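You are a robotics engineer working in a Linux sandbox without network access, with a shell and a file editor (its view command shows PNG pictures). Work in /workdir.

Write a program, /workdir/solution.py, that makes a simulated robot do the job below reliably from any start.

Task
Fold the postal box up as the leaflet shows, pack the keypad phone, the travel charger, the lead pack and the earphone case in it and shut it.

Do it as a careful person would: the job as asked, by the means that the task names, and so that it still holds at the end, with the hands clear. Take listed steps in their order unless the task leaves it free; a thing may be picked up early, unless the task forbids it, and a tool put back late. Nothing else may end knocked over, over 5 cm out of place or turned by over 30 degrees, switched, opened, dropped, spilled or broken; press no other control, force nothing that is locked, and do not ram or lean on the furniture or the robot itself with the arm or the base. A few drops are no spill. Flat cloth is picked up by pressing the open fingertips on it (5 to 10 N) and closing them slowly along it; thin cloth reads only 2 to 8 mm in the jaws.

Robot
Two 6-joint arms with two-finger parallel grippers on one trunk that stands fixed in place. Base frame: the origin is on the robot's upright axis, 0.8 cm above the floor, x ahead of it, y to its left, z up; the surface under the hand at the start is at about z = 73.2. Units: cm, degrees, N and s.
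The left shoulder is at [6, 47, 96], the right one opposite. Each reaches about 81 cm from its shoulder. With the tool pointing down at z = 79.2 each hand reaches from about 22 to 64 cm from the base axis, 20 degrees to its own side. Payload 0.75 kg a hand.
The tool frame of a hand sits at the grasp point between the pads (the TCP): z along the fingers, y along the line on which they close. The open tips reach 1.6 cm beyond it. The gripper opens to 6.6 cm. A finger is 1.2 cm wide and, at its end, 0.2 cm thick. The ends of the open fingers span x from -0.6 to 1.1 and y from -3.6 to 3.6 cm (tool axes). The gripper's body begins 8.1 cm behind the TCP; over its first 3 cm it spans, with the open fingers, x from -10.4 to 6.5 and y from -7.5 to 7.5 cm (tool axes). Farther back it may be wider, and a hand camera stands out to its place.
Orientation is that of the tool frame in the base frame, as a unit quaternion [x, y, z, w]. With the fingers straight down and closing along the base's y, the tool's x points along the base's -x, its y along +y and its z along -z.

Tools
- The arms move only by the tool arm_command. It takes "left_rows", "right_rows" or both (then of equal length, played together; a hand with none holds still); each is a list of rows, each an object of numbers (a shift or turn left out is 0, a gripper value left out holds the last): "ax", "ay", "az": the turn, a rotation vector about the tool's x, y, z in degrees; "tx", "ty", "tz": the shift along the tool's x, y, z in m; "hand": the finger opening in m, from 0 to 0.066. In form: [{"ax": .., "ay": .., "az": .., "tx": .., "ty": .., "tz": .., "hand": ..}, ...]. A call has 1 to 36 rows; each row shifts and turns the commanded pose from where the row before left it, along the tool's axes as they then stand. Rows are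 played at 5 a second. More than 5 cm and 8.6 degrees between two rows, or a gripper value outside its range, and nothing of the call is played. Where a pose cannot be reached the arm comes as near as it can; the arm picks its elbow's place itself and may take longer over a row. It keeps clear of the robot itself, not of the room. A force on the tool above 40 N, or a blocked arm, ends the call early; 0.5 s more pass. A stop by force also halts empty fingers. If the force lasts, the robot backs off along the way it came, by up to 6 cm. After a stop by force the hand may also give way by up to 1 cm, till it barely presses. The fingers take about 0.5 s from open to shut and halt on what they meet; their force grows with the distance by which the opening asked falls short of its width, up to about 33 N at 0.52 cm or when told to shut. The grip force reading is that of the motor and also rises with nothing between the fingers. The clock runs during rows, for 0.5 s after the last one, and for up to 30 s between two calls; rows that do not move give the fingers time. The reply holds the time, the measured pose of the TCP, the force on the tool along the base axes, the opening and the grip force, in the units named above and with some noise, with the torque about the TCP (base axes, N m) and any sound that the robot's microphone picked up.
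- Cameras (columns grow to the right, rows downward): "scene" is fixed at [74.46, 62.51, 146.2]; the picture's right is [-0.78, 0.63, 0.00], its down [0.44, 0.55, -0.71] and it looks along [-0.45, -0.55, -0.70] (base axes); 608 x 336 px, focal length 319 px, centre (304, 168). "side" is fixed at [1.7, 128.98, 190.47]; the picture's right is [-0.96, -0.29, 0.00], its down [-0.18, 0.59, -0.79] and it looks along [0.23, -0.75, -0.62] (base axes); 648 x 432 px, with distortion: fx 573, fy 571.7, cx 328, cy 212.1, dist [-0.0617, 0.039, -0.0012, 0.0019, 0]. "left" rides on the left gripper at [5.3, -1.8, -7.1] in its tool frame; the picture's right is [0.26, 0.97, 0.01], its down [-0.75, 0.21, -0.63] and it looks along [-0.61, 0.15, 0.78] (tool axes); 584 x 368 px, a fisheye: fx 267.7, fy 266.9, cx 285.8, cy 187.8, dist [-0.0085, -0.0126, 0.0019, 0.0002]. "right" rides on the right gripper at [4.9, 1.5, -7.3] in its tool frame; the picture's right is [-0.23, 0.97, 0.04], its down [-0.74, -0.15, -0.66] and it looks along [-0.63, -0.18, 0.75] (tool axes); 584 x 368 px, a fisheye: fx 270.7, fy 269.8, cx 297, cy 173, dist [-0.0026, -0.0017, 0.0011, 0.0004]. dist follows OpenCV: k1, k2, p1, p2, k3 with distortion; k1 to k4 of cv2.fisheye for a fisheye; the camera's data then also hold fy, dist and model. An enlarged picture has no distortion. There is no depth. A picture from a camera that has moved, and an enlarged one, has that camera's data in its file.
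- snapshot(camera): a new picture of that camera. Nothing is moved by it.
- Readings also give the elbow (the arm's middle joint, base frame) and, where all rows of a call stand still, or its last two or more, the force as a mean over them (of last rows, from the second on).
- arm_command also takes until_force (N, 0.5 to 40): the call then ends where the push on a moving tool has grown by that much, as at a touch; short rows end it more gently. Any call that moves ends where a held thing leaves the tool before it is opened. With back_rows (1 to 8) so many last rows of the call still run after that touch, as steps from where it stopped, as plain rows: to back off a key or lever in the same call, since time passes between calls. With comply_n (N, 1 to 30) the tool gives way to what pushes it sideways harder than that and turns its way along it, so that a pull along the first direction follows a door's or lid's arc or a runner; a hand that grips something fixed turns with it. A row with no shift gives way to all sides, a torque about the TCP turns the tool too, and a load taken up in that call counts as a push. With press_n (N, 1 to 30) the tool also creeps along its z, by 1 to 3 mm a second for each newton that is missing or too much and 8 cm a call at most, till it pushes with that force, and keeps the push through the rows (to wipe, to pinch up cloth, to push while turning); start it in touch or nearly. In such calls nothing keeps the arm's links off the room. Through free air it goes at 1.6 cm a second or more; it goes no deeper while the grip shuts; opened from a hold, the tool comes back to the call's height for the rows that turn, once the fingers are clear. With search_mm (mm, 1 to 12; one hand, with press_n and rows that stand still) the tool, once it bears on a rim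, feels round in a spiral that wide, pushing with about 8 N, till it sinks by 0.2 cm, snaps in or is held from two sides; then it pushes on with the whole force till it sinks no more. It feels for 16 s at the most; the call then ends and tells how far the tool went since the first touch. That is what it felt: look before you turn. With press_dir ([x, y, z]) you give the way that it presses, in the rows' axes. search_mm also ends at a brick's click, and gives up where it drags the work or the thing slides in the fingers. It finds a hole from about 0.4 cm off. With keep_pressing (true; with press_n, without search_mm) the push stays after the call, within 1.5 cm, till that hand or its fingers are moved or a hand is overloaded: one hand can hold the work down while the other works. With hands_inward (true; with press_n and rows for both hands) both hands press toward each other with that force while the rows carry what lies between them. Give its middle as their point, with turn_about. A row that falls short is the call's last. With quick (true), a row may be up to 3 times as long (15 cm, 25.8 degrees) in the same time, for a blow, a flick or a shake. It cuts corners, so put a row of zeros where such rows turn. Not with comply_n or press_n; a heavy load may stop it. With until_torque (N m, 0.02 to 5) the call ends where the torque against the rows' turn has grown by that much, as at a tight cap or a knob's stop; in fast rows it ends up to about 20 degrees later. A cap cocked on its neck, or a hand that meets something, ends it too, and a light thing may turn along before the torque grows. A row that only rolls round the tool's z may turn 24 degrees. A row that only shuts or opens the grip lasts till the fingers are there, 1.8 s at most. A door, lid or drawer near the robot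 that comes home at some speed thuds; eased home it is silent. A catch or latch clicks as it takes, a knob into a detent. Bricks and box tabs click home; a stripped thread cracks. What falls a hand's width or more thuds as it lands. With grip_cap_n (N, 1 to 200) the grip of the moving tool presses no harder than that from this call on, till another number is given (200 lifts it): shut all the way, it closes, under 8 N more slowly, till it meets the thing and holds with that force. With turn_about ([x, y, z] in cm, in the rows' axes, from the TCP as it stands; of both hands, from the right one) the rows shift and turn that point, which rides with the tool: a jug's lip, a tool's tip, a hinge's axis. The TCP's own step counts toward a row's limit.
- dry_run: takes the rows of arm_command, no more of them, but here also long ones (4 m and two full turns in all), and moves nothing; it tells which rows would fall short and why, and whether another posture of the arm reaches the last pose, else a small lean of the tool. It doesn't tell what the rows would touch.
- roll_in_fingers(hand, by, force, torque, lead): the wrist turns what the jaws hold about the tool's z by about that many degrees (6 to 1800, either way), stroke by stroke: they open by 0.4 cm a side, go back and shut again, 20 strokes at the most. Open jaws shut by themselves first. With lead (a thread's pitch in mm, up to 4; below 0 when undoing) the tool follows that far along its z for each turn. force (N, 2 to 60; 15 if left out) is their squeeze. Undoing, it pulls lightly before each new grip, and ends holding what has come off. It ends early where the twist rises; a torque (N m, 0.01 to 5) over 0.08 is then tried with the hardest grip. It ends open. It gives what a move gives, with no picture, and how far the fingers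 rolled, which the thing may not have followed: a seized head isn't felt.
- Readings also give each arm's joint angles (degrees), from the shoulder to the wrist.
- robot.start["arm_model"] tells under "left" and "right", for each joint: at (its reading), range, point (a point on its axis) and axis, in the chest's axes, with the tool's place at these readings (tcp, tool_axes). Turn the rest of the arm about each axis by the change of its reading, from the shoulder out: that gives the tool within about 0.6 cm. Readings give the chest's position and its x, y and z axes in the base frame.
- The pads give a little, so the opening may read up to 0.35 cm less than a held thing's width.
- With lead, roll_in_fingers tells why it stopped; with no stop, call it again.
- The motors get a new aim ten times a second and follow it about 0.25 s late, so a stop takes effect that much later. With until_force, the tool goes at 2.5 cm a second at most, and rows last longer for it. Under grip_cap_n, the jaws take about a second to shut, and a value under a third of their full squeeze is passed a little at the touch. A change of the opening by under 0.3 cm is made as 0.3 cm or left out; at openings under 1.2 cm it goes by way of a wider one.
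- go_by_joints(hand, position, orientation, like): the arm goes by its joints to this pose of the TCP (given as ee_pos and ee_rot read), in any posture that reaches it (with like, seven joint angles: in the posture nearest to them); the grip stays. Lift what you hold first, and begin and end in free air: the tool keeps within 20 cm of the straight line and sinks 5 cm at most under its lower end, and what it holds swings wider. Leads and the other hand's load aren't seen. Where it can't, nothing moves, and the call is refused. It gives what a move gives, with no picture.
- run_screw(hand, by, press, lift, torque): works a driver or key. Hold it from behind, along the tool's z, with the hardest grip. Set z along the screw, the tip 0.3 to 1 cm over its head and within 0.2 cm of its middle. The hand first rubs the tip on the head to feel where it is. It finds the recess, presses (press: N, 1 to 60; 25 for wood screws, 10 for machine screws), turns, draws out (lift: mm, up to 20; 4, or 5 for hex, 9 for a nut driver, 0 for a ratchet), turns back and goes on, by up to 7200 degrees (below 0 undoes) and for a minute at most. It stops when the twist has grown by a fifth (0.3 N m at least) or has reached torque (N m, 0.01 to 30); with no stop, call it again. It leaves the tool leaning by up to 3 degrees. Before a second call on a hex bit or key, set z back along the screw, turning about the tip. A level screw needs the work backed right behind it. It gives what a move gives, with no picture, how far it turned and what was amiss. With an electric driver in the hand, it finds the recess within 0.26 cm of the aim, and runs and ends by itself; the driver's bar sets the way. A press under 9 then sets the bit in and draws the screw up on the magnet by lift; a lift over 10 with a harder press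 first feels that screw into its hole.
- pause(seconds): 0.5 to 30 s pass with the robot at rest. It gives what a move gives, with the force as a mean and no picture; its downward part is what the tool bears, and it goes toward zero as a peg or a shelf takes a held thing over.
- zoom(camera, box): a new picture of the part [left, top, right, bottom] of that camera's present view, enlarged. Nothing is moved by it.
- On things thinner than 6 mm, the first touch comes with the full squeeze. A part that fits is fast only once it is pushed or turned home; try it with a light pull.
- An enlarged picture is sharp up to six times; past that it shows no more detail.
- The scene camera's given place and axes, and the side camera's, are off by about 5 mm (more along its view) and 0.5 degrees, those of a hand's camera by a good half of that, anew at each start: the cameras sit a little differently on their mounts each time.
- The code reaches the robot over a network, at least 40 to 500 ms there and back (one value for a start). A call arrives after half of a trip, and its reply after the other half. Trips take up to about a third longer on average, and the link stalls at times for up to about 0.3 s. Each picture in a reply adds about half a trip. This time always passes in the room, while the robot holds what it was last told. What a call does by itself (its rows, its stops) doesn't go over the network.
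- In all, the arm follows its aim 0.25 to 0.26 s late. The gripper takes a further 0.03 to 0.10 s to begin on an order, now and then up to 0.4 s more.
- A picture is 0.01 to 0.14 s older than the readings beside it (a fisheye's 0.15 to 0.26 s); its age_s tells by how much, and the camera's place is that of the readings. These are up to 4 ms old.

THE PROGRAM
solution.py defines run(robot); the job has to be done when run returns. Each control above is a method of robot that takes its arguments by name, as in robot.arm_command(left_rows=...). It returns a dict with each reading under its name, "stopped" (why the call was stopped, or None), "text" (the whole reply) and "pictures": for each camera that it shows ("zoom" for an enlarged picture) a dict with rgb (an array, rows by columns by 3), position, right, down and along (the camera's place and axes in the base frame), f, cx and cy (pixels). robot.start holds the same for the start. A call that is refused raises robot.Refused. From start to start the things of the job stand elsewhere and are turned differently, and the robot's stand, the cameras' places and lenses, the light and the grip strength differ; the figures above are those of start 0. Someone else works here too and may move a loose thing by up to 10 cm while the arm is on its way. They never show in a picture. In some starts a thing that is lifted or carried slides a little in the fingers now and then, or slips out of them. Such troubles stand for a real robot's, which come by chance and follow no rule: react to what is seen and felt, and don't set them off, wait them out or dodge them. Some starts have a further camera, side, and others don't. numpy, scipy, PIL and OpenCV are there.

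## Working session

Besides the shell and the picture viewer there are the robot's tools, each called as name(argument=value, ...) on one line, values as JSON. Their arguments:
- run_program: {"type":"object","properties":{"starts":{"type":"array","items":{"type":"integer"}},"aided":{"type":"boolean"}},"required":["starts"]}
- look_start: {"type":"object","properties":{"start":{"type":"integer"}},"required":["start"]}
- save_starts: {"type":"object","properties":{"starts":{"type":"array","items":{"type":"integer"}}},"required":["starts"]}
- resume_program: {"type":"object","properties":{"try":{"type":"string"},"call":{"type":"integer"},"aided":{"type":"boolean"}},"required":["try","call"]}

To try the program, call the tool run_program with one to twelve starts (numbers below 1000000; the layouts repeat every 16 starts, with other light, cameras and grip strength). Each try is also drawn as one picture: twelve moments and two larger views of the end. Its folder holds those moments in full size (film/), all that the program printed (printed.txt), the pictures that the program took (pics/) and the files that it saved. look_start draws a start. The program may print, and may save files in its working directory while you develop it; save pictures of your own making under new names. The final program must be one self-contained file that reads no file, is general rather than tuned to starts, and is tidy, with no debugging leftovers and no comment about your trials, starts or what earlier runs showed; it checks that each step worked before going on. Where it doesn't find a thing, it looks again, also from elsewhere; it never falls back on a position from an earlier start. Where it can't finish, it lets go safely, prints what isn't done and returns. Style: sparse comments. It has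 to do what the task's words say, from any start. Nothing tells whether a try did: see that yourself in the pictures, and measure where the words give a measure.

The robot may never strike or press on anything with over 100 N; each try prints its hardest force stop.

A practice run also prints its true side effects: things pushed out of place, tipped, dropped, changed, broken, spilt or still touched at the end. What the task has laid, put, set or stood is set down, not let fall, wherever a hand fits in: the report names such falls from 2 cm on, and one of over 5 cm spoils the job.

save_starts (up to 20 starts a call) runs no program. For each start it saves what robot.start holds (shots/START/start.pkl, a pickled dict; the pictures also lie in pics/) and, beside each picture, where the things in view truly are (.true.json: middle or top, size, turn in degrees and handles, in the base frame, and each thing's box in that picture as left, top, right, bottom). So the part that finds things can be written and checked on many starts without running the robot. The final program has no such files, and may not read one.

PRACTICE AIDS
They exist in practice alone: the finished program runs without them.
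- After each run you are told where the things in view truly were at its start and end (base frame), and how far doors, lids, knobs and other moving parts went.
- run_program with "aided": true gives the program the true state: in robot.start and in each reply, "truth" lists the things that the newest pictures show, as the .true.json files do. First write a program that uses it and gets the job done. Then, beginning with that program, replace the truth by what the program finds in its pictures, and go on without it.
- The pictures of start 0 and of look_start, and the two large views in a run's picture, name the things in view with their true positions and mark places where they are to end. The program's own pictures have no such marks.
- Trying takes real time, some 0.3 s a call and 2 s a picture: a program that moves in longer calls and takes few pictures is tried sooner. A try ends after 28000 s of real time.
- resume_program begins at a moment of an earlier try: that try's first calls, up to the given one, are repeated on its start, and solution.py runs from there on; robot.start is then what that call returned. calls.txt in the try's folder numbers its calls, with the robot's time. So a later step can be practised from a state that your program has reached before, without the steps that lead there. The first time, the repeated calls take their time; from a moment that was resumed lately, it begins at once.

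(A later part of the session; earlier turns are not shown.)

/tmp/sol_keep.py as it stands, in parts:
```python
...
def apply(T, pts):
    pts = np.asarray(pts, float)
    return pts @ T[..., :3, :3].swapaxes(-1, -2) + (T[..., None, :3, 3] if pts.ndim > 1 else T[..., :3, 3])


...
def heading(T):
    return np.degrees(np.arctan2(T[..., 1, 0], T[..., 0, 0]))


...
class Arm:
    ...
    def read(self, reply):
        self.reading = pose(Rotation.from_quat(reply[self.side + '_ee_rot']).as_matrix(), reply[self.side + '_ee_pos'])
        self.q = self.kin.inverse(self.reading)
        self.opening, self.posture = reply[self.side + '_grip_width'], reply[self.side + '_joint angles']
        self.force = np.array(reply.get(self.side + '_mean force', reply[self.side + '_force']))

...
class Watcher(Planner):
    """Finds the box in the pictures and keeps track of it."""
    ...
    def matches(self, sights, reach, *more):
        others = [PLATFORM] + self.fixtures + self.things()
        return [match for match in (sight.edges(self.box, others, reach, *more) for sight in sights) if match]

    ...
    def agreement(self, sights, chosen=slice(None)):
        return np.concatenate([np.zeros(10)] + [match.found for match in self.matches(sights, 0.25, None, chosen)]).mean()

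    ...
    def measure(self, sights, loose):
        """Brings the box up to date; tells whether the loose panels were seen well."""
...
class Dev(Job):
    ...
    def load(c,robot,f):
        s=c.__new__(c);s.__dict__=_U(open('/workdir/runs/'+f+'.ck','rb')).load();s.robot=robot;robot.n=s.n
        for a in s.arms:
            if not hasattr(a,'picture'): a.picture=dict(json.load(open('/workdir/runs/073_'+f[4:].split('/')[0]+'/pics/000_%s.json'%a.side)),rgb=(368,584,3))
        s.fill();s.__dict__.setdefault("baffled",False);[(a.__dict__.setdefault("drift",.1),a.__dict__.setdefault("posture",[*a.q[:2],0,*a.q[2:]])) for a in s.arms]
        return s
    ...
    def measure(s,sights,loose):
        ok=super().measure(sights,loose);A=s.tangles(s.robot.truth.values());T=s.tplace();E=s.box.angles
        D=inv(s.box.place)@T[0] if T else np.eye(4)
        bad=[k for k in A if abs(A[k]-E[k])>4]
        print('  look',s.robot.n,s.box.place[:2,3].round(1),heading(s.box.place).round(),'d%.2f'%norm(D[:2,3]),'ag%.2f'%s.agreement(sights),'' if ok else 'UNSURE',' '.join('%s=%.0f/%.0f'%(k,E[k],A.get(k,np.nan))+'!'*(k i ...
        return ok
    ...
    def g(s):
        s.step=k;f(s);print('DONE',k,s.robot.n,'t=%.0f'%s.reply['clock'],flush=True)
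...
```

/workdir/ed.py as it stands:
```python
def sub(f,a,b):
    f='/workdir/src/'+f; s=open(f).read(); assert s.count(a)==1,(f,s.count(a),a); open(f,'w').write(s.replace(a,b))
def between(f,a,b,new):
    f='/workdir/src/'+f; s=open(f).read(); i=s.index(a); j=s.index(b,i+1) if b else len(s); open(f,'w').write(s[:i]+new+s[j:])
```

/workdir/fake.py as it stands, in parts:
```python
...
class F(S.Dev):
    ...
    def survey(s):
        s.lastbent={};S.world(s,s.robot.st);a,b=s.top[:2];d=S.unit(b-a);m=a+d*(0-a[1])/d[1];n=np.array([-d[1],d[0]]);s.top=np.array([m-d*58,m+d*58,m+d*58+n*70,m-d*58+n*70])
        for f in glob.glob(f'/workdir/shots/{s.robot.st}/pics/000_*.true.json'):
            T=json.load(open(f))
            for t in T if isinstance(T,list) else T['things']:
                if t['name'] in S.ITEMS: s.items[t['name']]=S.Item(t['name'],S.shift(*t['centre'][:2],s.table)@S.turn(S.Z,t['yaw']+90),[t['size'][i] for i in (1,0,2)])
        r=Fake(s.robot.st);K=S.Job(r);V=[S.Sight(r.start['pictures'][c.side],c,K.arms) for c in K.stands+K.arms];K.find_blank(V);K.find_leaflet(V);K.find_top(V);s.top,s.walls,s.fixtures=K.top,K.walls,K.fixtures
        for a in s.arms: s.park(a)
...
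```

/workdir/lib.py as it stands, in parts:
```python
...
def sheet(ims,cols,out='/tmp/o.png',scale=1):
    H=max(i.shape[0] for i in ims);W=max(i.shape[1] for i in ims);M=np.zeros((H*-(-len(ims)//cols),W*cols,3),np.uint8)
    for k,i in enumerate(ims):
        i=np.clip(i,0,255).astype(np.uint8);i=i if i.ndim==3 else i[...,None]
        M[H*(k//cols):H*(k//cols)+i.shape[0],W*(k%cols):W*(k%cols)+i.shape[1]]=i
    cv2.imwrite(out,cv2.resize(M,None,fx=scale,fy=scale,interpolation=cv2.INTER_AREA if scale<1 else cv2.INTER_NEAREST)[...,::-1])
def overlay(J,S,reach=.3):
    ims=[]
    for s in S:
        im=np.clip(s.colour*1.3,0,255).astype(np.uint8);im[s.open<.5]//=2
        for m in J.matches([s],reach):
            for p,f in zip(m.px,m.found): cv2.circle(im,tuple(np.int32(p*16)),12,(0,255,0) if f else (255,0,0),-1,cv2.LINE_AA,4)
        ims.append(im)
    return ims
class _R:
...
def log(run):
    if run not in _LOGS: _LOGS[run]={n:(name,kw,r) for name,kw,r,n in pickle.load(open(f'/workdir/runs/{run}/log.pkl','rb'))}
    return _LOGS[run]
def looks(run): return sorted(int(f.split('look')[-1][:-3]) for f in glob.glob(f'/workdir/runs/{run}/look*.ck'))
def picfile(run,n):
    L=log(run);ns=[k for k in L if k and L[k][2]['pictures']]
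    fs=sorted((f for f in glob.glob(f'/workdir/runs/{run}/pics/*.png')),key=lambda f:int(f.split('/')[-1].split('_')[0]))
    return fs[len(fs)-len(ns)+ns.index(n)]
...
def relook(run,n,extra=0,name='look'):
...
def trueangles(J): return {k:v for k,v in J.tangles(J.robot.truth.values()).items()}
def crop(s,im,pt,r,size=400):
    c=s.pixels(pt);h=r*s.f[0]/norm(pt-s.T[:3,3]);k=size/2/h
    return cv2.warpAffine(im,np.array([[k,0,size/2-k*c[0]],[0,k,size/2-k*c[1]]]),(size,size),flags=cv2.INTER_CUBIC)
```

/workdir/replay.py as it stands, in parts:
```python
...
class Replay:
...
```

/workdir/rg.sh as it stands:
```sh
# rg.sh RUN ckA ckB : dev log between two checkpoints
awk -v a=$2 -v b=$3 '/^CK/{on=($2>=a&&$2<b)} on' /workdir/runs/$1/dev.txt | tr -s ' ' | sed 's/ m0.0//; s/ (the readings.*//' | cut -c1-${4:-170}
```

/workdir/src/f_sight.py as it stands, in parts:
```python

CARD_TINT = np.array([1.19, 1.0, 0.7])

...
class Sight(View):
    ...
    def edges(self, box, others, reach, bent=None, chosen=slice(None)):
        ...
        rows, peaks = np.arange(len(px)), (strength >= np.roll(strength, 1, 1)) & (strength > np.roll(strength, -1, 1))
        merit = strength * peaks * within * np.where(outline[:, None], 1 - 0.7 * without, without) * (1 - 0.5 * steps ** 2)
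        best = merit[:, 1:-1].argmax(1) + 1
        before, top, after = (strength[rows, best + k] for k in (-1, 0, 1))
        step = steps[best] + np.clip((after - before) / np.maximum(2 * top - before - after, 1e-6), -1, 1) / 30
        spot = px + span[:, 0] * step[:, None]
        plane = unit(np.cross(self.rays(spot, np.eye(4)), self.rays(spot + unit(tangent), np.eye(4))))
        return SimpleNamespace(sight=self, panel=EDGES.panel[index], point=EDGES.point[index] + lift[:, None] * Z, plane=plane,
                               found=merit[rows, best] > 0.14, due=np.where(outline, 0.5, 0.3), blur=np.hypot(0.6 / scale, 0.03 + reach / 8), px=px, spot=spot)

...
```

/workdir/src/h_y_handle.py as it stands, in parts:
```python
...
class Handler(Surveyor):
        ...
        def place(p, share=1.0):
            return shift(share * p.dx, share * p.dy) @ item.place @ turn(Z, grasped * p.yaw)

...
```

```bash
cd /workdir; cat cq.py; python3 cq.py 093_start137 1056 1086 1096 right; python3 cq.py 093_start137 1056 1090 1096 left;  python3 cq.py 093_start137 1105 1106 1115 left
```

```text
exec(open('/workdir/lib.py').read())
def cmds(run,ck,a,b,side):
    J=Dev.load(_R(),f'{run}/{ck}');L=log(run);arm=J.arms[SIDES.index(side)];C=arm.command
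    for n in range(J.n+1,b+1):
        name,kw,r=L[n]
        if name=='go_by_joints' and kw['hand']==side: arm.read(r);C=arm.reading;print(n,'realign')
        if name!='arm_command' or side+'_rows' not in kw: continue
        for x in kw[side+'_rows']:
            v=np.array([x.get(k,0) for k in ('tx','ty','tz','ax','ay','az')]);C=C@twist(np.r_[v[:3]*100,np.radians(v[3:])])
        arm.read(r)
        if r['stopped']: C=arm.reading
        if n>=a: print(n,'cmd',arm.kin.inverse(C).round(2),'cmd-q',(arm.kin.inverse(C)-arm.q).round(2),'tip',(apply(arm.pose,(0.28,0,TIP_Z))-(0,0,J.table)).round(2),'F',arm.force)
    return J,L
if __name__=='__main__': cmds(sys.argv[1],sys.argv[2],int(sys.argv[3]),int(sys.argv[4]),sys.argv[5])
1058 realign
1086 cmd [ 35.17  24.78 120.05  81.55  33.41 -34.29] cmd-q [ 0.19  0.12 -0.83  0.06  0.07 -0.16] tip [ 35.57 -12.19   5.58] F [-5.  -4.   4.7]
1087 cmd [ 37.47  20.18 116.93  72.9   33.57 -21.25] cmd-q [ 0.3  -1.49 -0.84 -0.62  0.36  1.13] tip [ 35.74 -10.35   8.49] F [-0.1 -0.9 -7.1]
1088 cmd [ 41.95  16.04 108.19  56.6   35.86   2.38] cmd-q [ 0.44 -1.36 -0.93  0.54  0.04  0.18] tip [35.8  -6.54 14.61] F [ 0.7 -1.1 -8. ]
1089 cmd [47.11 19.66 95.57 44.71 38.75 20.45] cmd-q [ 0.53 -0.04 -1.29  0.02  0.39  0.36] tip [36.06 -1.27 18.59] F [ -6.8 -10.4  -0.7]
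1090 cmd [51.98 27.45 79.87 35.53 41.86 34.15] cmd-q [ 0.62 -0.02 -1.52 -0.25  0.13  0.7 ] tip [36.3   4.8  19.85] F [ -6.6 -11.5  -0.3]
1091 cmd [55.78 38.49 62.25 28.82 45.5  44.07] cmd-q [ 1.14  0.91 -1.2   0.89 -2.   -0.4 ] tip [36.89 10.07 19.77] F [-16.4 -28.6  12. ]
1092 cmd [54.86 38.99 60.63 26.44 48.75 46.72] cmd-q [0. 0. 0. 0. 0. 0.] tip [37.18 10.56 19.81] F [7.7 9.4 5.7]
1094 cmd [51.74 27.71 69.29 27.37 52.25 44.6 ] cmd-q [-0.29 -0.53 -0.33 -0.28  0.48  0.25] tip [36.76  5.9  24.76] F [ 9.2 13.   0.9]
1057 realign
1090 cmd [ 36.12  33.4  111.42  43.44  25.3   76.5 ] cmd-q [-0.39  1.35  1.25 -2.38  0.02  1.3 ] tip [39.21 14.14  0.35] F [-1.2 -1.  15.7]
1091 cmd [ 36.12  33.4  111.42  43.44  25.3   76.5 ] cmd-q [ 0.22  1.39  1.13 -2.42 -0.02  1.61] tip [39.48 14.52  0.33] F [ 3.1  1.  18.7]
1092 cmd [ 35.37  31.74 110.39  44.75  25.27  75.87] cmd-q [0. 0. 0. 0. 0. 0.] tip [39.81 14.99  0.41] F [-2.   2.5  3. ]
1093 cmd [ 31.7   19.61 114.75  36.67  32.52  82.41] cmd-q [-0.88 -0.7  -0.14 -0.55  0.69  0.66] tip [39.04 17.7   6.5 ] F [ 6.3 -4.3 -5.6]
1107 cmd [ 22.28  64.42  16.11  -4.93 110.99 163.28] cmd-q [ 0.41 -2.86  1.78 -0.3  -1.24  0.59] tip [57.44 28.58 10.75] F [ 0.02  0.62 -2.97]
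1109 cmd [ 20.05  49.28  58.99  -5.03  85.7  163.31] cmd-q [-0.14 -1.63  0.62 -0.61 -0.32 -0.01] tip [53.44 31.79  4.83] F [16.3 -6.  -1.2]
1110 cmd [ 20.72  53.89  56.84  -4.92  83.82 164.08] cmd-q [ 0.65  1.63  0.96  0.25 -0.48  0.22] tip [55.04 31.63  4.49] F [-2.4  5.2 19.2]
1111 cmd [ 20.97  54.57  58.26  -4.48  83.55 163.74] cmd-q [ 1.04  2.68  1.67  0.39  0.43 -0.16] tip [55.19 31.58  4.41] F [ 8.4  0.7 29.1]
1112 cmd [ 21.31  55.49  58.62  -4.46  84.21 163.27] cmd-q [ 1.43  3.44  2.25  0.17  0.47 -0.46] tip [55.02 31.6   4.41] F [16.1 -2.2 31.3]
1113 cmd [ 19.79  51.71  56.78  -4.53  83.56 163.74] cmd-q [0. 0. 0. 0. 0. 0.] tip [54.98 31.65  4.52] F [-10.3   4.1   1.7]
```

```bash
cd /workdir; cat > pic.py <<'E'
exec(open('/workdir/lib.py').read())
run=sys.argv[1];L=log(run);ims=[]
for a in sys.argv[2:]:
    n=min(k for k in L if k>=int(a) and L[k][2]['pictures']);im=cv2.imread(picfile(run,n))[...,::-1].copy();k=min(560/im.shape[1],370/im.shape[0]);im=cv2.resize(im,None,fx=k,fy=k,interpolation=cv2.INTER_AREA);cv2.putText(im,str(n),(5,20),0,.7,(255,255,0),2);ims.append(im)
sheet(ims,3,scale=.85)
E
bash rg.sh 093_start137 1119 1168 200; python3 pic.py 093_start137 1066 1095 1108 1114 1123 1129
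```

```text
CK 1119 Put earphone case t=2275
 plan along=0.4 pitch=-9.8 spin=0.0 flip=180.0 fault=0.3 score=0.3 left
 transfer 1119 earphone case [53.5 32.3] -> [33.5 19. ] along=0.4 pitch=-9.8 spin=0.0 flip=180.0 fault=0.3 score=0.3 left
trying again: stopped in row 4 (left hand): the force on the tool passed its limit at 40 N
 look 1131 [38.7 18.8] -166.0 d4.27 ag0.37 UNSURE rim=84/92! inner=95/88!
 look 1135 [40.5 19.5] -177.0 d3.17 ag0.33 UNSURE rim=84/92! inner=95/88! back=37/33! wing+=108/92!
 look 1137 [40.4 19.8] -177.0 d2.88 ag0.33 UNSURE rim=84/92! inner=95/88! back=37/33!
the box does not look as it should
 item 1144 earphone case calls 2 err [0.1 0.3] 0 [-0.2 -0.1] box [-14.1 -12.1] tilt 0
CK 1144 Put earphone case t=2328
 plan along=-0.2 pitch=4.2 spin=180.0 flip=0.0 fault=0.0 score=0.0 left
 transfer 1144 earphone case [53.9 32.6] -> [34.6 15.8] along=-0.2 pitch=4.2 spin=180.0 flip=0.0 fault=0.0 score=0.0 left
trying again: stopped in row 3 (left hand): the force on the tool passed its limit at 56 N
 look 1156 [42.3 19.7] 178.0 d8.84 ag0.17 UNSURE rim=84/91! inner=95/88!
 look 1159 [42.9 19.4] 176.0 d8.85 ag0.14 UNSURE rim=84/91! inner=95/88! wing+=108/92!
 look 1161 [42.6 19.7] 177.0 d8.60 ag0.11 UNSURE rim=84/91! inner=95/88! wing+=108/92!
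the box does not look as it should
 item 1168 earphone case calls 2 err [0. 0.1] -1 [-0.2 -0.1] box [-10.8 -13.3] tilt 0
```

View /tmp/o.png

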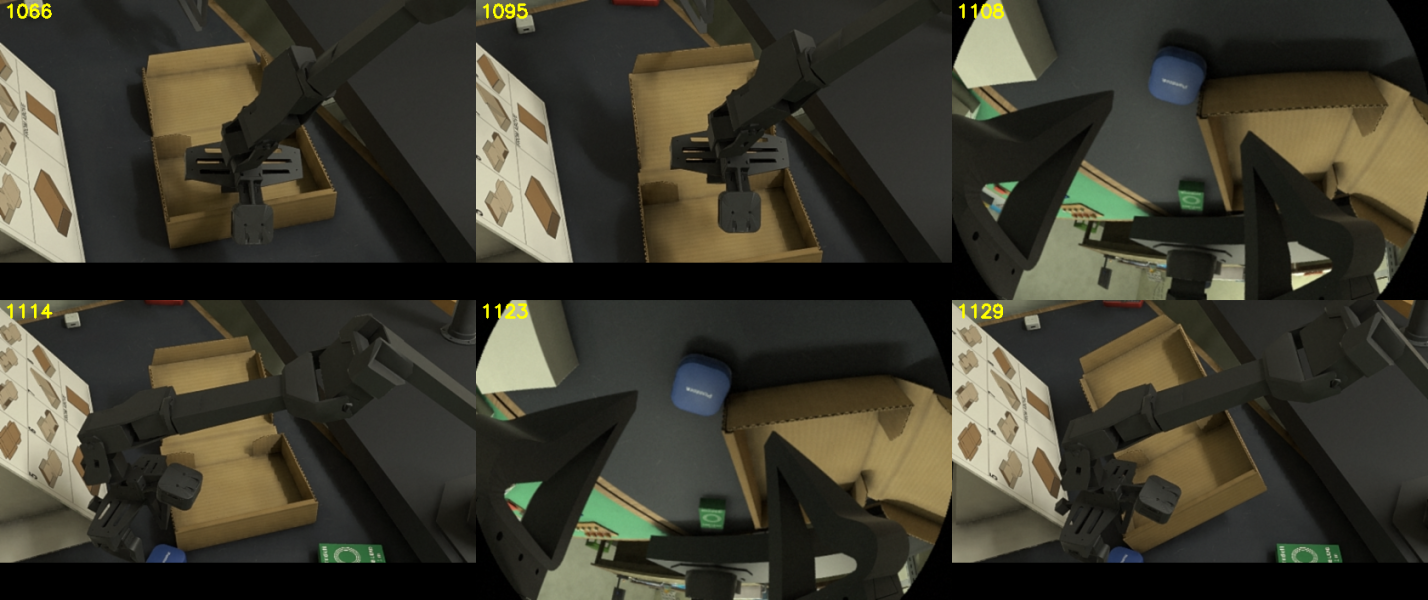

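```bash
cd /workdir; bash rg.sh 093_start132 1207 1500 150 | grep -v "item"; for r in 129 131 132 133 135 136 138 143; do grep -A22 "CK .* Lid back" runs/093_start$r/dev.txt | grep " back 90" | tr -s ' ' | cut -d' ' -f4-7 | head -3 | tr '\n' '|'; echo; done
```

```text
CK 1207 Shut back 152 t=2237
 plan along=-0.0 pitch=0.0 lean=-62.0 spin=180.0 hpitch=-10.0 hspin=180.0 fault=0.0 score=0.0 right
 look 1214 [33.1 0.6] -156.0 d0.11 ag0.89 rim=84/79! inner=95/100!
 . 1223 back 47/47 lid 8/10 flap 68 e [-0. -0.2 -0.1] w 6.56 box [ 0. -0.1 0. ] 1 0 
 . 1224 back 66/63 lid 8/13 flap 68 e [ 0. -0.1 -0.2] w 6.56 m-0.1 box [ 0. -0.1 0. ] 1 0 
 . 1225 back 85/81 lid 8/16 flap 68 e [ 0.1 0.1 -0.2] w 6.56 m-0.1 box [ 0. -0.1 0. ] 1 0 
 . 1226 back 90/90 lid 23/20 flap nan e [ 0.3 -0. -0.3] w 6.56 box [ 0. -0.6 0. ] 1 0 
 . 1227 back 90/90 lid 43/47 flap 68 e [ 0.4 -0.5 -0.3] w 6.58 m-0.2 box [ 0.1 -0.6 0. ] 0 0 
 . 1228 back 90/91 lid 62/63 flap 68 e [ 0.4 -0.5 -0.2] w 6.6 m-0.8 box [ 0.1 -0.6 0. ] 0 0 
 . 1229 back 90/91 lid 62/65 flap 68 e [ 0.2 0. -0.3] w 6.58 box [ 0.1 -0.6 0. ] 0 0 
 look 1235 [32.7 1. ] -156.0 d0.13 ag0.77 rim=84/79! back ear-=85/92! back ear+=87/92! inner=95/100!
 . 1241 back 90/90 lid 68/68 flap 72/68 flap 68 e [ 0.1 -0.2 -0.1] w 5.16 box [-0.1 -0.3 0. ] 0 0 
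 . 1243 back 90/90 lid 68/69 flap 90/96 flap 96 e [-0. 0. -0.1] w 4.6 box [-0.1 -0.5 0. ] 0 0 
 . 1244 back 90/90 lid 68/69 flap 99/107 flap 107 e [-0. 0. -0.] w 4.24 box [-0.1 -0.6 0. ] 0 0 
 . 1247 back 90/89 lid 80/82 flap 99/107 flap 107 e [-0. 0.1 0.1] w 4.22 box [-0.1 -0.6 0. ] 0 0 
 . 1248 back 90/87 lid 83/86 flap 70/91 flap 91 e [-0.2 -0.2 -0.2] w 4.22 box [-0.1 -0.6 0. ] 0 0 
 . 1249 back 90/87 lid 84/87 flap 40/91 flap 91 e [-0.2 -0.2 -0.1] w 5.44 box [-0.1 -0.6 0. ] 0 0 
 . 1250 back 90/88 lid 88/90 flap 35/89 flap 89 e [-0.1 -0.2 -0.1] w 6.44 box [-0.1 -0.6 0. ] 0 0 
 . 1251 back 90/88 lid 91/94 flap 35/86 flap 86 e [-0.1 -0.2 -0.3] w 6.44 box [-0.1 -0.6 0. ] 0 0 
 . 1252 back 90/88 lid 89/94 flap 35/86 flap 86 e [-0.2 -0.2 -0.2] w 6.42 box [-0.1 -0.6 0. ] 0 0 
 look 1263 [32.6 1.6] -156.0 d0.04 ag0.83 back=89/88 lid=82/94! rim=84/79! inner=95/100!
CK 1263 Shut back 172.11231262764898 t=2325
 plan along=-0.0 pitch=0.4 lean=-62.0 spin=180.0 hpitch=-10.7 hspin=180.0 fault=0.0 score=0.0 right
 look 1271 [32.6 1.5] -156.0 d0.07 ag0.76 rim=84/79! inner=95/100! flap=70/86! lid=82/94! back ear-=85/90!
 . 1280 back 90/90 lid 82/92 flap 89 e [ 0.2 -0.4 0.4] w 6.6 box [ 0. -0.6 0. ] 0 0 
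 . 1281 back 90/90 lid 82/92 flap 89 e [ 0.2 -0.4 0.4] w 6.6 m0.9 box [ 0. -0.6 0. ] 0 0 
 . 1282 back 90/90 lid 82/92 flap 89 e [ 0.2 -0.5 0.4] w 6.6 m1.7 box [ 0. -0.6 0. ] 0 0 
 . 1283 back 90/90 lid 82/92 flap 88 e [ 0.3 0.2 -0. ] w 6.6 box [ 0.1 -0.5 0. ] 0 0 
 look 1289 [32.3 1.7] -156.0 d0.20 ag0.80 lid=82/92! rim=84/79! back ear-=85/90! inner=95/100! flap=70/88!
 . 1295 back 90/90 lid 82/92 flap 72/88 flap 88 e [ 0.1 0. -0.1] w 5.22 box [-0.2 -0.4 0. ] 0 0 
 . 1296 back 90/90 lid 82/92 flap 90/89 flap 89 e [-0.1 -0.2 -0. ] w 4.72 box [-0.4 0.1 0. ] 0 0 
 . 1297 back 90/90 lid 82/91 flap 99/89 flap 89 e [-0.2 -0.2 -0.1] w 4.32 box [-0.4 0.4 0. ] 0 0 
 . 1301 back 90/90 lid 80/91 flap 99/89 flap 89 e [-0.1 -0.5 -0.8] w 4.3 box [-0.5 0.3 0. ] 1 0 
 . 1302 back 90/90 lid 83/91 flap 70/89 flap 89 e [ 0.2 -0.2 -0.3] w 4.2 box [-0.1 -0.5 0. ] 2 0 
 . 1303 back 90/90 lid 84/91 flap 40/89 flap 89 e [ 0.3 -0.2 -0.3] w 5.52 box [-0.1 -0.5 0. ] 2 0 
 . 1304 back 90/90 lid 88/91 flap 35/89 flap 89 e [ 0.4 0. -0.3] w 6.5 box [-0.1 -0.5 0. ] 2 0 
 . 1305 back 90/90 lid 91/92 flap 35/88 flap 88 e [ 0.5 0. -0.3] w 6.5 box [-0. -0.6 0. ] 2 0 
 . 1306 back 90/90 lid 89/92 flap 35/88 flap 88 e [ 0.4 -0.1 -0.2] w 6.5 box [-0. -0.6 0. ] 2 0 
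 look 1317 [32.2 2.2] -154.0 d0.13 ag0.84 back=85/87 lid=80/92! rim=84/79! inner=95/100!
CK 1317 Shut back 170.3249242023364 t=2412
 plan along=-0.0 pitch=-0.1 lean=-62.0 spin=180.0 hpitch=-13.0 hspin=180.0 fault=0.0 score=0.0 right
 look 1325 [32.1 2.2] -154.0 d0.12 ag0.73 rim=84/79! flap=70/88! inner=95/100! lid=80/92! back ear-=85/89!
 . 1334 back 90/90 lid 80/88 flap 92 e [ 0.2 -0.6 0.3] w 6.6 box [-0.1 -0.8 0. ] 0 0 
 . 1335 back 90/90 lid 80/88 flap 92 e [ 0.2 -0.6 0.3] w 6.6 m0.6 box [-0.1 -0.8 0. ] 0 0 
 . 1336 back 90/90 lid 80/88 flap 92 e [ 0.2 -0.6 0.3] w 6.6 m1.2 box [-0.1 -0.8 0. ] 0 0 
 . 1337 back 90/90 lid 80/88 flap 92 e [ 0. 0.2 -0.3] w 6.6 box [-0.1 -0.6 0. ] 0 0 
 look 1343 [31.9 2.6] -154.0 d0.18 ag0.81 lid=80/88! rim=84/79! back ear-=85/90! flap=70/92! inner=95/100!
 . 1349 back 90/87 lid 80/85 flap 72/91 flap 91 e [-0.1 -0.2 -0.2] w 5.24 box [-0. -0.7 0. ] 0 0 
 . 1351 back 90/90 lid 80/81 flap 90/97 flap 97 e [-0.2 -0.1 0.4] w 4.68 box [-0.1 -0.2 0. ] 0 0 
 . 1353 back 90/90 lid 80/83 flap 99/110 flap 110 e [-0.3 0.4 0.2] w 4.28 box [-0.1 -0.4 0. ] 0 0 
 . 1357 back 90/90 lid 80/82 flap 99/108 flap 108 e [-0.2 0. 0. ] w 4.28 box [ 0. -0.7 0. ] 0 0 
 . 1358 back 90/87 lid 83/89 flap 70/90 flap 90 e [-0.1 -0.5 -0.7] w 4.24 box [-0.4 -1.7 0. ] 2 0 
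 . 1359 back 90/87 lid 84/89 flap 40/90 flap 90 e [-0.1 -0.4 -0.6] w 5.4 box [-1.1 -2.9 0. ] 5 0 
 . 1360 back 90/87 lid 88/88 flap 35/92 flap 92 e [-0.1 0.1 1. ] w 6.44 box [-1.4 -3.3 0. ] 7 0 
 . 1361 back 90/87 lid 91/90 flap 35/110 flap 110 e [-0.3 0.5 1.4] w 6.4 box [-1.4 -3.3 0. ] 7 0 
 . 1362 back 90/87 lid 89/90 flap 35/107 flap 107 e [-0.3 0.3 0.8] w 6.42 box [-1.5 -3.6 0. ] 8 0 
 look 1373 [31.8 7.4] -143.0 d0.14 ag0.88 back=87/nan lid=84/84 rim=84/95! inner=95/84! back ear-=85/89!
the lid does not stay shut
 look 1379 [31.8 7.4] -143.0 d0.11 ag0.89 back=85/nan lid=85/84 rim=84/95! inner=95/84! back ear-=85/89!
CK 1379 Shut back 175.21654778020851 t=2520
 place [31.8 7.4] -143.0 -> [35.3 8.1] -159.0 fault 0.0
 look 1391 [31.8 7.4] -143.0 d0.14 ag0.83 flap=70/91! rim=84/95! inner=95/84! back ear-=85/89!
 . 1397 flap 85 e [0.5 0.5 2.1] w 0.18 box [-2.9 1.8 0. ] -15 0 
trying again: stopped in row 1 (left hand): the force on the tool passed its limit at 40 N
 look 1404 [36.6 3.9] -168.0 d4.56 ag0.33 UNSURE back=81/88! lid=83/94! back ear-=85/89! flap=70/85! rim=84/94! inner=95/85!
 look 1407 [36.9 3.5] -168.0 d4.91 ag0.25 UNSURE back=80/88! lid=63/94! flap=70/85! rim=84/94! inner=95/86!
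 look 1409 [36.8 3.9] -168.0 d4.66 ag0.23 UNSURE back=82/88! lid=62/94! wing-=91/96! flap=70/86! rim=84/93! inner=95/86!
the box does not look as it should
 look 1418 [37. 14.2] -149.0 d0.13 ag0.81 back=89/88 lid=85/93! rim=84/91! inner=95/88! flap=70/87!
CK 1418 Shut back 175.1171882591191 t=2605
 plan along=0.1 pitch=33.9 lean=-59.5 spin=0.0 hpitch=-12.3 hspin=180.0 fault=0.0 score=0.0 right
 look 1424 [36.7 14. ] -149.0 d0.39 ag0.80 rim=84/91! inner=95/88! flap=70/87! lid=85/93!
 . 1433 back 90/90 lid 85/90 flap 90 e [ 0.3 -0.6 0.2] w 6.6 box [-0.3 -0.7 0. ] -1 0 
 . 1434 back 90/90 lid 85/90 flap 90 e [ 0.3 -0.6 0.2] w 6.6 m0.4 box [-0.3 -0.7 0. ] -1 0 
 . 1435 back 90/90 lid 85/90 flap 90 e [ 0.3 -0.6 0.2] w 6.6 m0.8 box [-0.3 -0.7 0. ] -1 0 
 . 1436 back 90/90 lid 85/90 flap 90 e [ 0.1 0.2 -0.2] w 6.6 box [-0.3 -0.6 0. ] -1 0 
 look 1442 [36.7 14.5] -148.0 d0.18 ag0.82 lid=85/90! rim=84/91! flap=70/90! inner=95/88!
 . 1448 back 90/89 lid 85/90 flap 72/90 flap 90 e [-0. -0. -0.] w 5.22 
 . 1449 back 90/90 lid 85/89 flap 90/91 flap 91 e [-0.2 -0.2 -0.1] w 4.7 
 . 1451 back 90/90 lid 85/89 flap 99/91 flap 91 e [-0.2 -0.2 -0.1] w 4.36 
 . 1455 back 90/90 lid 80/89 flap 99/91 flap 91 e [ 0.3 -0.3 -0.4] w 4.38 
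 . 1456 back 90/90 lid 83/89 flap 70/91 flap 91 e [ 0.4 -0.2 -0.2] w 4.32 
 . 1457 back 90/87 lid 84/88 flap 40/90 flap 90 e [0.3 0. 0. ] w 5.52 
 . 1458 back 90/87 lid 88/90 flap 35/89 flap 89 e [0.4 0.5 0.2] w 6.52 
 . 1459 back 90/88 lid 91/94 flap 35/86 flap 86 e [ 0.4 0.3 -0. ] w 6.52 
 . 1460 back 90/88 lid 89/94 flap 35/86 flap 86 e [0.4 0.4 0.2] w 6.5 
 look 1471 [35.9 15.2] -147.0 d0.00 ag0.91 back=88/88 lid=87/94! rim=84/91! inner=95/88!
DONE shut_lid 1471 t=2684
back 90/90 lid 10/10|back 90/90 lid 30/30|
back 90/90 lid 11/10|back 90/90 lid 30/28|back 90/90 lid 30/29|
back 90/90 lid 11/10|back 90/90 lid 30/29|
back 90/90 lid 11/11|back 90/90 lid 30/29|
back 90/90 lid 11/11|back 90/90 lid 30/30|
back 90/90 lid 10/10|back 90/90 lid 30/29|
back 90/90 lid 11/10|
back 90/90 lid 11/10|back 90/90 lid 30/28|back 90/90 lid 30/28|
```

```bash
cd /workdir; cat > /tmp/a.py <<'E'
exec(open('/workdir/lib.py').read())
run='093_start132'
n=max(k for k in looks(run) if k<1263)
J,S=relook(run,n);A=dict(J.box.angles);print(J.loose)
J.measure(S,J.loose);ims=overlay(J,S);print({k:round(v) for k,v in J.box.angles.items()})
def merit(): return [round(float((m.found-m.due).sum())) for m in J.matches(S,.3)]
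print(merit())
J.box.angles.update(back=88,lid=94);print(merit());ims+=overlay(J,S)
J.box.angles.update(trueangles(J));print(merit(),trueangles(J))
c=apply(J.box.place,(0,0,3))
sheet([crop(s,im,c,18,380) for s,im in zip(S+S,ims)],4)
E
python3 /tmp/a.py; for r in 129 131 133 136 138 143; do grep look runs/093_start$r/dev.txt | tail -1 | cut -c1-100; done
```

```text
[Loose(names=['back'], low=0, high=98), Loose(names=['lid'], low=-7, high=98)]
  look 1263 [32.6  1.6] -156.0 d0.04 ag0.83  back=89/88 lid=82/94! rim=84/79! inner=95/100!
{'base': 0, 'front': 90, 'rim': 84, 'inner': 95, 'back': 89, 'lid': 82, 'flap': 88, 'side+': 89, 'front ear+': 90, 'back ear+': 87, 'wing+': 91, 'side-': 89, 'front ear-': 90, 'back ear-': 85, 'wing-': 91}
[76, 132, 6, 10]
[82, 118, 6, 10]
[84, 121, 6, 9] {'rim': 79.3, 'back ear+': 90.2, 'front': 89.5, 'inner': 99.7, 'flap': 86.0, 'back': 88.4, 'side-': 89.6, 'wing-': 91.5, 'wing+': 90.5, 'side+': 89.6, 'lid': 93.9}
  look 995 [44.8  0.8] 167.0 d0.09 ag0.88  back=89/88 lid=89/94! wing+=109/89!
  look 1145 [36.4  9.5] -155.0 d0.20 ag0.68  back=88/88 lid=92/95 rim=84/89! inner=95/90!
  look 1470 [41.7  3.5] -166.0 d0.24 ag0.84  back=96/89! lid=82/93! wing+=92/88! rim=84/79!
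  look 1131 [44.2 -7.3] 176.0 d0.09 ag0.84  back=88/88 lid=88/93! back ear-=85/90! wing+=95/89!
  look 1103 [40.  -2.8] -141.0 d0.25 ag0.85  back=90/88 lid=93/94
  look 1040 [41.7  2.3] -178.0 d0.23 ag0.85  back=88/88 lid=89/95! rim=84/79! inner=95/100!
```

View /tmp/o.png

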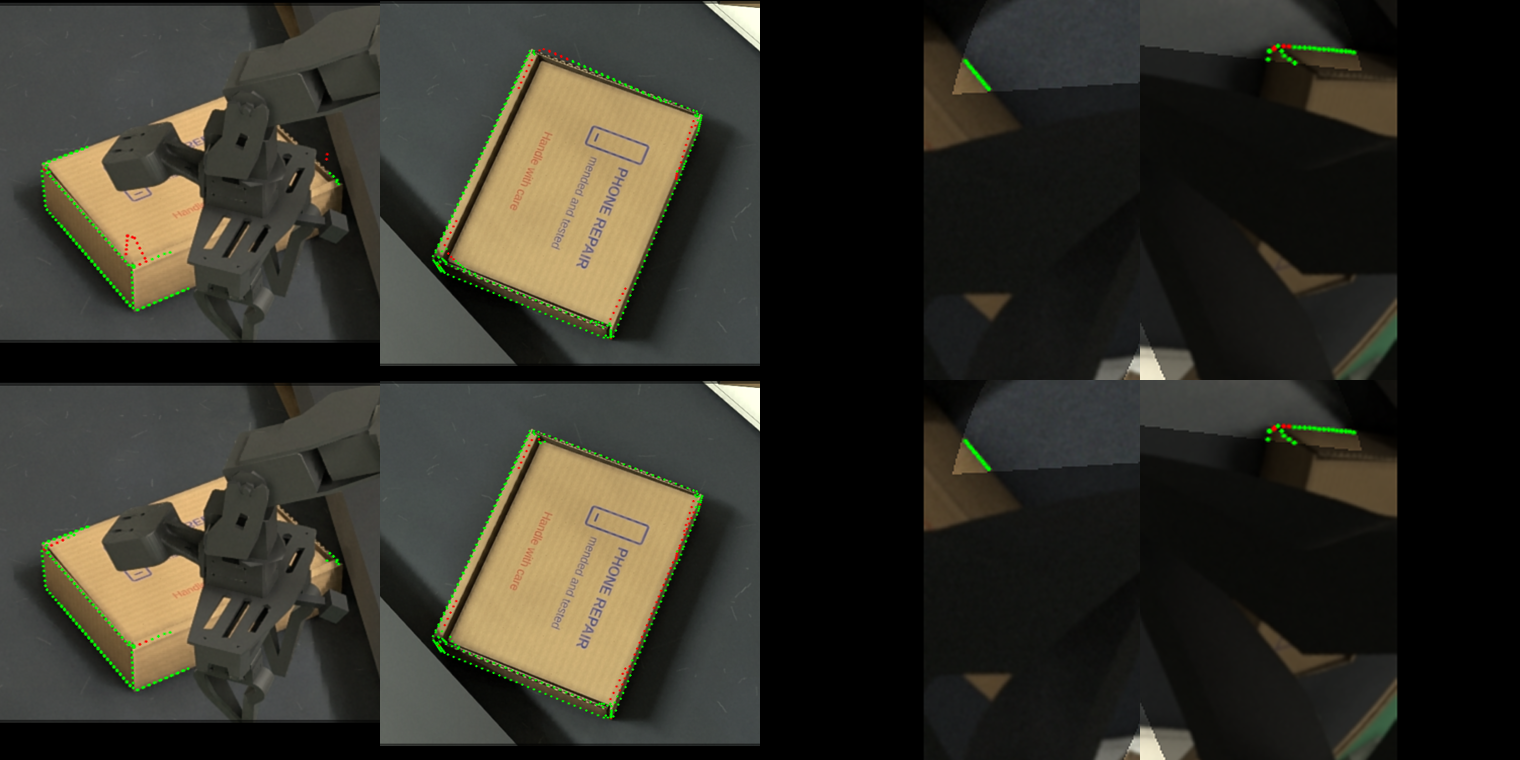

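```bash
cd /workdir; python3 - <<'E'
from ed import *
sub('f_sight.py',"found=merit[rows, best] > 0.14, due=np.where(outline, 0.5, 0.3), blur=np.hypot(0.6 / scale, 0.03 + reach / 8), px=px, spot=spot)",
"found=merit[rows, best] > 0.14, due=np.where(outline, 0.5, 0.3) + BARE * (within.max(1) < 0.1),\n                               blur=np.hypot(0.6 / scale, 0.03 + reach / 8), px=px)")
sub('f_sight.py',"CARD_TINT = ","BARE = 0\nCARD_TINT = ")
E
cat > ev.py <<'E'
exec(open('/workdir/lib.py').read())
import copy,io,contextlib
out=[]
for run in sys.argv[2:]:
  for n in looks(run):
    J=Dev.load(_R(),f'{run}/look{n}')
    if not J.loose: continue
    row=[]
    for BARE in (0,1.5):
        J,S=relook(run,n);A=trueangles(J)
        if not S: break
        ok=Watcher.measure(J,S,J.loose)
        names=[k for g in J.loose for k in g.names if k in A and k not in('rim','inner')]
        row.append((ok,[round(J.box.angles[k]-A[k]) for k in names]))
    if row and any(abs(e)>4 for ok,es in row for e in es): print(run,n,names,[round(A[k]) for k in names],[(int(o),e) for o,e in row],flush=True)
    out.append(row)
print(len(out))
E
export OMP_NUM_THREADS=1 OPENBLAS_NUM_THREADS=1; (python3 ev.py x 093_start{129,131,132,133} > /tmp/e1.txt 2>&1 &  python3 ev.py x 093_start{135,136,137,138,143} > /tmp/e2.txt 2>&1; wait); cat /tmp/e1.txt /tmp/e2.txt | sed 's/093_start//'
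```

```text
129 543 ['wing+'] [89] [(1, [20]), (1, [20])]
129 690 ['flap'] [68] [(1, [5]), (1, [5])]
129 991 ['back', 'lid'] [88, 94] [(1, [1, -6]), (1, [1, -6])]
131 927 ['back', 'lid'] [88, 95] [(1, [0, -8]), (1, [0, -8])]
131 980 ['lid'] [94] [(1, [-10]), (1, [-10])]
131 1033 ['lid'] [95] [(1, [-12]), (1, [-12])]
131 1038 ['lid'] [95] [(1, [-12]), (1, [2])]
131 1090 ['lid'] [95] [(1, [-15]), (1, [-15])]
131 1140 ['lid'] [95] [(0, [-10]), (0, [-10])]
132 414 ['front ear+', 'side+'] [88, 83] [(1, [1, 6]), (1, [1, 6])]
132 1259 ['back', 'lid'] [88, 94] [(1, [1, -12]), (1, [-4, -5])]
132 1313 ['back', 'lid'] [87, 92] [(1, [-3, -11]), (1, [-3, 1])]
132 1400 ['back', 'lid'] [88, 94] [(0, [-6, -12]), (0, [-6, -11])]
132 1414 ['back', 'lid'] [88, 93] [(1, [2, -7]), (1, [2, -7])]
132 1467 ['back', 'lid'] [88, 94] [(1, [1, -7]), (1, [1, -7])]
133 709 ['back ear+', 'side+'] [87, 84] [(1, [-7, -2]), (1, [-7, -2])]
133 1067 ['wing+'] [86] [(1, [6]), (1, [6])]
133 1204 ['back', 'lid'] [14, 0] [(1, [-7, 8]), (1, [-7, 8])]
133 1225 ['lid'] [9] [(1, [6]), (1, [6])]
133 1465 ['back', 'lid'] [89, 93] [(0, [9, 5]), (0, [9, 5])]
115
135 728 ['wing+'] [87] [(0, [28]), (0, [28])]
136 579 ['front'] [90] [(1, [8]), (1, [8])]
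136 781 ['flap'] [21] [(1, [7]), (1, [7])]
136 1127 ['back', 'lid'] [88, 93] [(1, [1, -6]), (1, [1, -6])]
137 916 ['wing-'] [0] [(1, [-8]), (1, [-8])]
137 926 ['wing-'] [0] [(1, [-7]), (1, [-7])]
137 936 ['wing-'] [0] [(1, [-7]), (1, [-7])]
137 946 ['wing-'] [0] [(1, [-7]), (1, [-7])]
137 956 ['wing-'] [0] [(1, [-6]), (1, [-6])]
137 1076 ['lid'] [0] [(1, [14]), (1, [14])]
137 1094 ['back', 'lid'] [37, 0] [(0, [-32, 44]), (0, [-29, 48])]
138 156 ['side+', 'front ear+', 'back ear+'] [91, -40, -40] [(1, [-2, 5, 1]), (1, [-2, 4, 1])]
138 833 ['back', 'lid'] [39, 0] [(0, [-22, 58]), (0, [-22, 58])]
143 1036 ['back', 'lid'] [88, 95] [(1, [1, -5]), (1, [1, -5])]
138
```

```bash
cd /workdir; python3 - <<'E'
from ed import *
sub('f_sight.py'," + BARE * (within.max(1) < 0.1),",",")
sub('f_sight.py',"BARE = 0\n","")
E
cat replay.py; cat > /tmp/a.py <<'E'
exec(open('/workdir/replay.py').read().split("if __name__")[0])
E
python3 pic.py 093_start133 1 4 9 10 14 16; python3 - <<'E'
import pickle
L=pickle.load(open('/workdir/runs/093_start133/log.pkl','rb'))
print([ (t['centre'],t['yaw']) for t in L[0][2]['truth'] if t['name']=='postal box'])
E
```

```text
exec(open('/workdir/lib.py').read())
class Replay:
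    class Refused(Exception): pass
    def __init__(s,run,side=False):
        s.run=run;s.L=log(run);s.n=0;s.truth={}
        st=s.L[0][2];s.start={**st,'pictures':{k:dict(v,rgb=cv2.imread(f'/workdir/runs/{run}/pics/000_{k}.png')[...,::-1]) for k,v in st['pictures'].items() if side or k!='side'}}
        s.truth.update({t['name']:t for t in st.get('truth',[])})
    def __getattr__(s,name):
        def f(**kw):
            s.n+=1;nm,k,r=s.L[s.n];assert nm==name,(s.n,nm,name)
            s.truth.update({t['name']:t for t in r.get('truth',[])})
            if r['pictures']: r={**r,'pictures':{a:dict(b,rgb=cv2.imread(picfile(s.run,s.n))[...,::-1]) for a,b in r['pictures'].items()}}
            return r
        return f
[([49.4, -2.6, 74.7], 180.0)]
```

View /tmp/o.png

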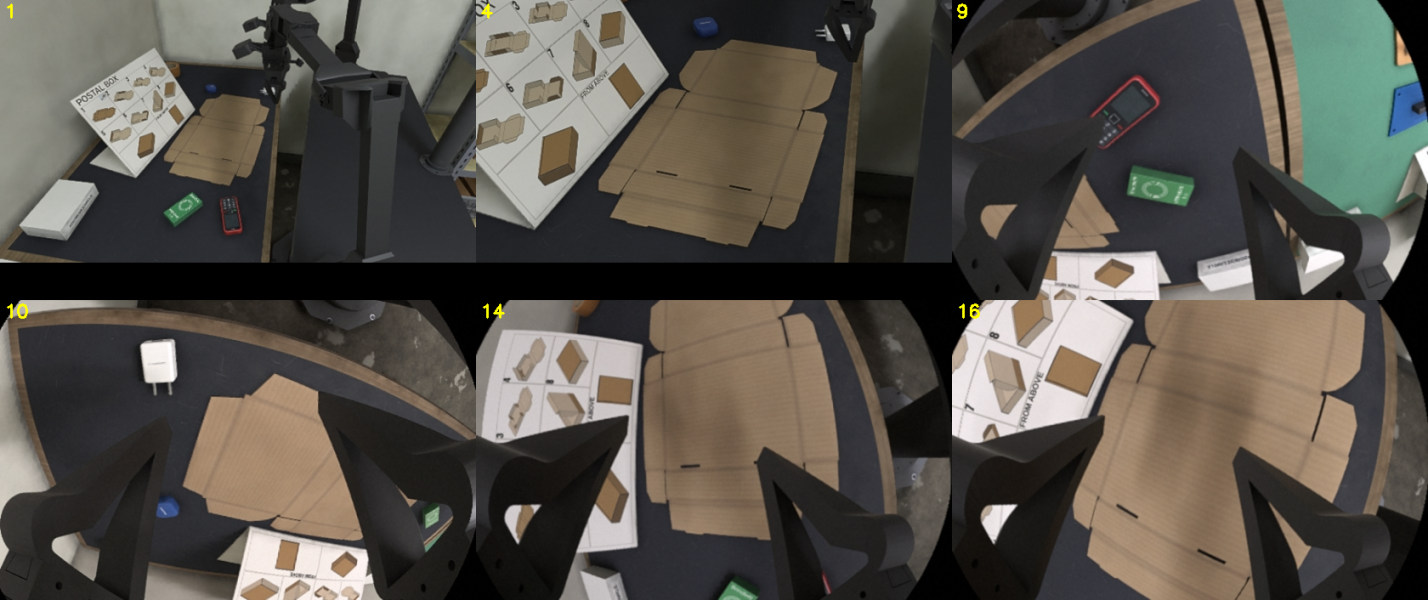

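```bash
cd /workdir; cat > /tmp/a.py <<'E'
exec(open('/workdir/replay.py').read())
class D(Job):
    def calibrate(s,sights,reaches):
        b=s.box.place
        a=super().calibrate(sights,reaches);print(s.robot.n,len(sights),b[:3,3],round(heading(b)),'->',s.box.place[:3,3],round(heading(s.box.place)),round(a,2),flush=True)
        if len(sights)>20:
            print([round(s.agreement([x]),1) for x in sights])
            if s.robot.n<70: sheet(overlay(s,sights[:9]),3,scale=.6)
            if s.robot.n>100: raise SystemExit
        return a
J=D(Replay('093_start133'));J.survey()
E
python3 /tmp/a.py | sed 's/np.float64//g' | cut -c1-260
```

```text
3 3 [ 49.77 -17.72  74.  ] 2 -> [ 49.4  -19.24  74.98] 3 0.51
3 3 [50.36 -2.95 74.  ] 140 -> [47.86  0.16 78.14] 150 0.21
3 3 [49.75 -3.31 74.  ] 179 -> [49.76 -2.41 74.92] 180 0.96
3 3 [ 42.18 -13.95  74.  ] -40 -> [ 40.7  -13.33  76.47] -34 0.19
3 3 [49.75 -3.31 74.  ] 179 -> [49.76 -2.41 74.92] 180 0.96
10 4 [ 55.72 -18.54  74.78] -21 -> [ 56.32 -18.25  74.48] -20 0.36
10 4 [64.92 -7.06 74.78] 140 -> [61.6  -7.57 75.87] 144 0.34
10 4 [60.31 -4.02 74.78] 160 -> [57.07 -6.37 74.69] 167 0.6
10 4 [ 54.04 -18.15  74.78] -40 -> [ 53.88 -19.55  73.68] -37 0.37
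10 4 [60.31 -4.02 74.78] 160 -> [57.07 -6.36 74.7 ] 167 0.59
67 32 [57.07 -6.36 74.7 ] 167 -> [51.39 -3.1  74.74] 178 0.66
[(0.9), (0.9), (0.9), (0.2), (0.9), (0.1), (0.2), (0.2), (0.3), (0.1), (0.2), (0.3), (0.2), (0.4), (0.4), (0.3), (0.2), (0.9), (0.9), (0.9), (0.9), (0.9), (0.9), (0.9), (0.9), (0.9), (0.9), (0.9), (0.9), (0.9), (0.2), (0.9)]
67 3 [ 59.38 -15.86  74.6 ] -16 -> [ 55.09 -16.54  74.69] -17 0.33
67 3 [73.16 -3.69 74.6 ] 63 -> [75.62 -4.14 75.99] 69 0.28
67 3 [63.21 -1.53 74.6 ] 161 -> [59.14 -4.38 74.36] 157 0.34
67 3 [60.63  2.11 74.6 ] -115 -> [60.36 -0.55 74.22] -97 0.23
67 3 [63.21 -1.53 74.6 ] 161 -> [58.86 -4.44 74.34] 157 0.36
74 4 [ 56.36 -19.2   74.2 ] -22 -> [ 54.38 -19.38  73.79] -10 0.42
74 4 [65.74 -8.59 74.2 ] 140 -> [61.65 -7.84 75.34] 144 0.33
74 4 [61.35 -5.37 74.2 ] 157 -> [55.46 -4.01 76.26] 166 0.46
74 4 [ 55.91 -19.97  74.2 ] -40 -> [ 52.97 -19.19  74.6 ] -37 0.32
74 4 [61.35 -5.37 74.2 ] 157 -> [55.39 -3.98 76.33] 166 0.45
128 32 [55.39 -3.98 76.33] 166 -> [49.89 -2.57 75.46] 180 0.61
[(0.9), (0.9), (0.9), (0.1), (0.9), (0.0), (0.2), (0.0), (0.2), (0.1), (0.1), (0.2), (0.0), (0.0), (0.3), (0.2), (0.2), (0.9), (0.9), (0.9), (0.9), (0.9), (0.9), (0.9), (0.9), (0.9), (0.9), (0.9), (0.9), (0.9), (0.1), (0.9)]
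```

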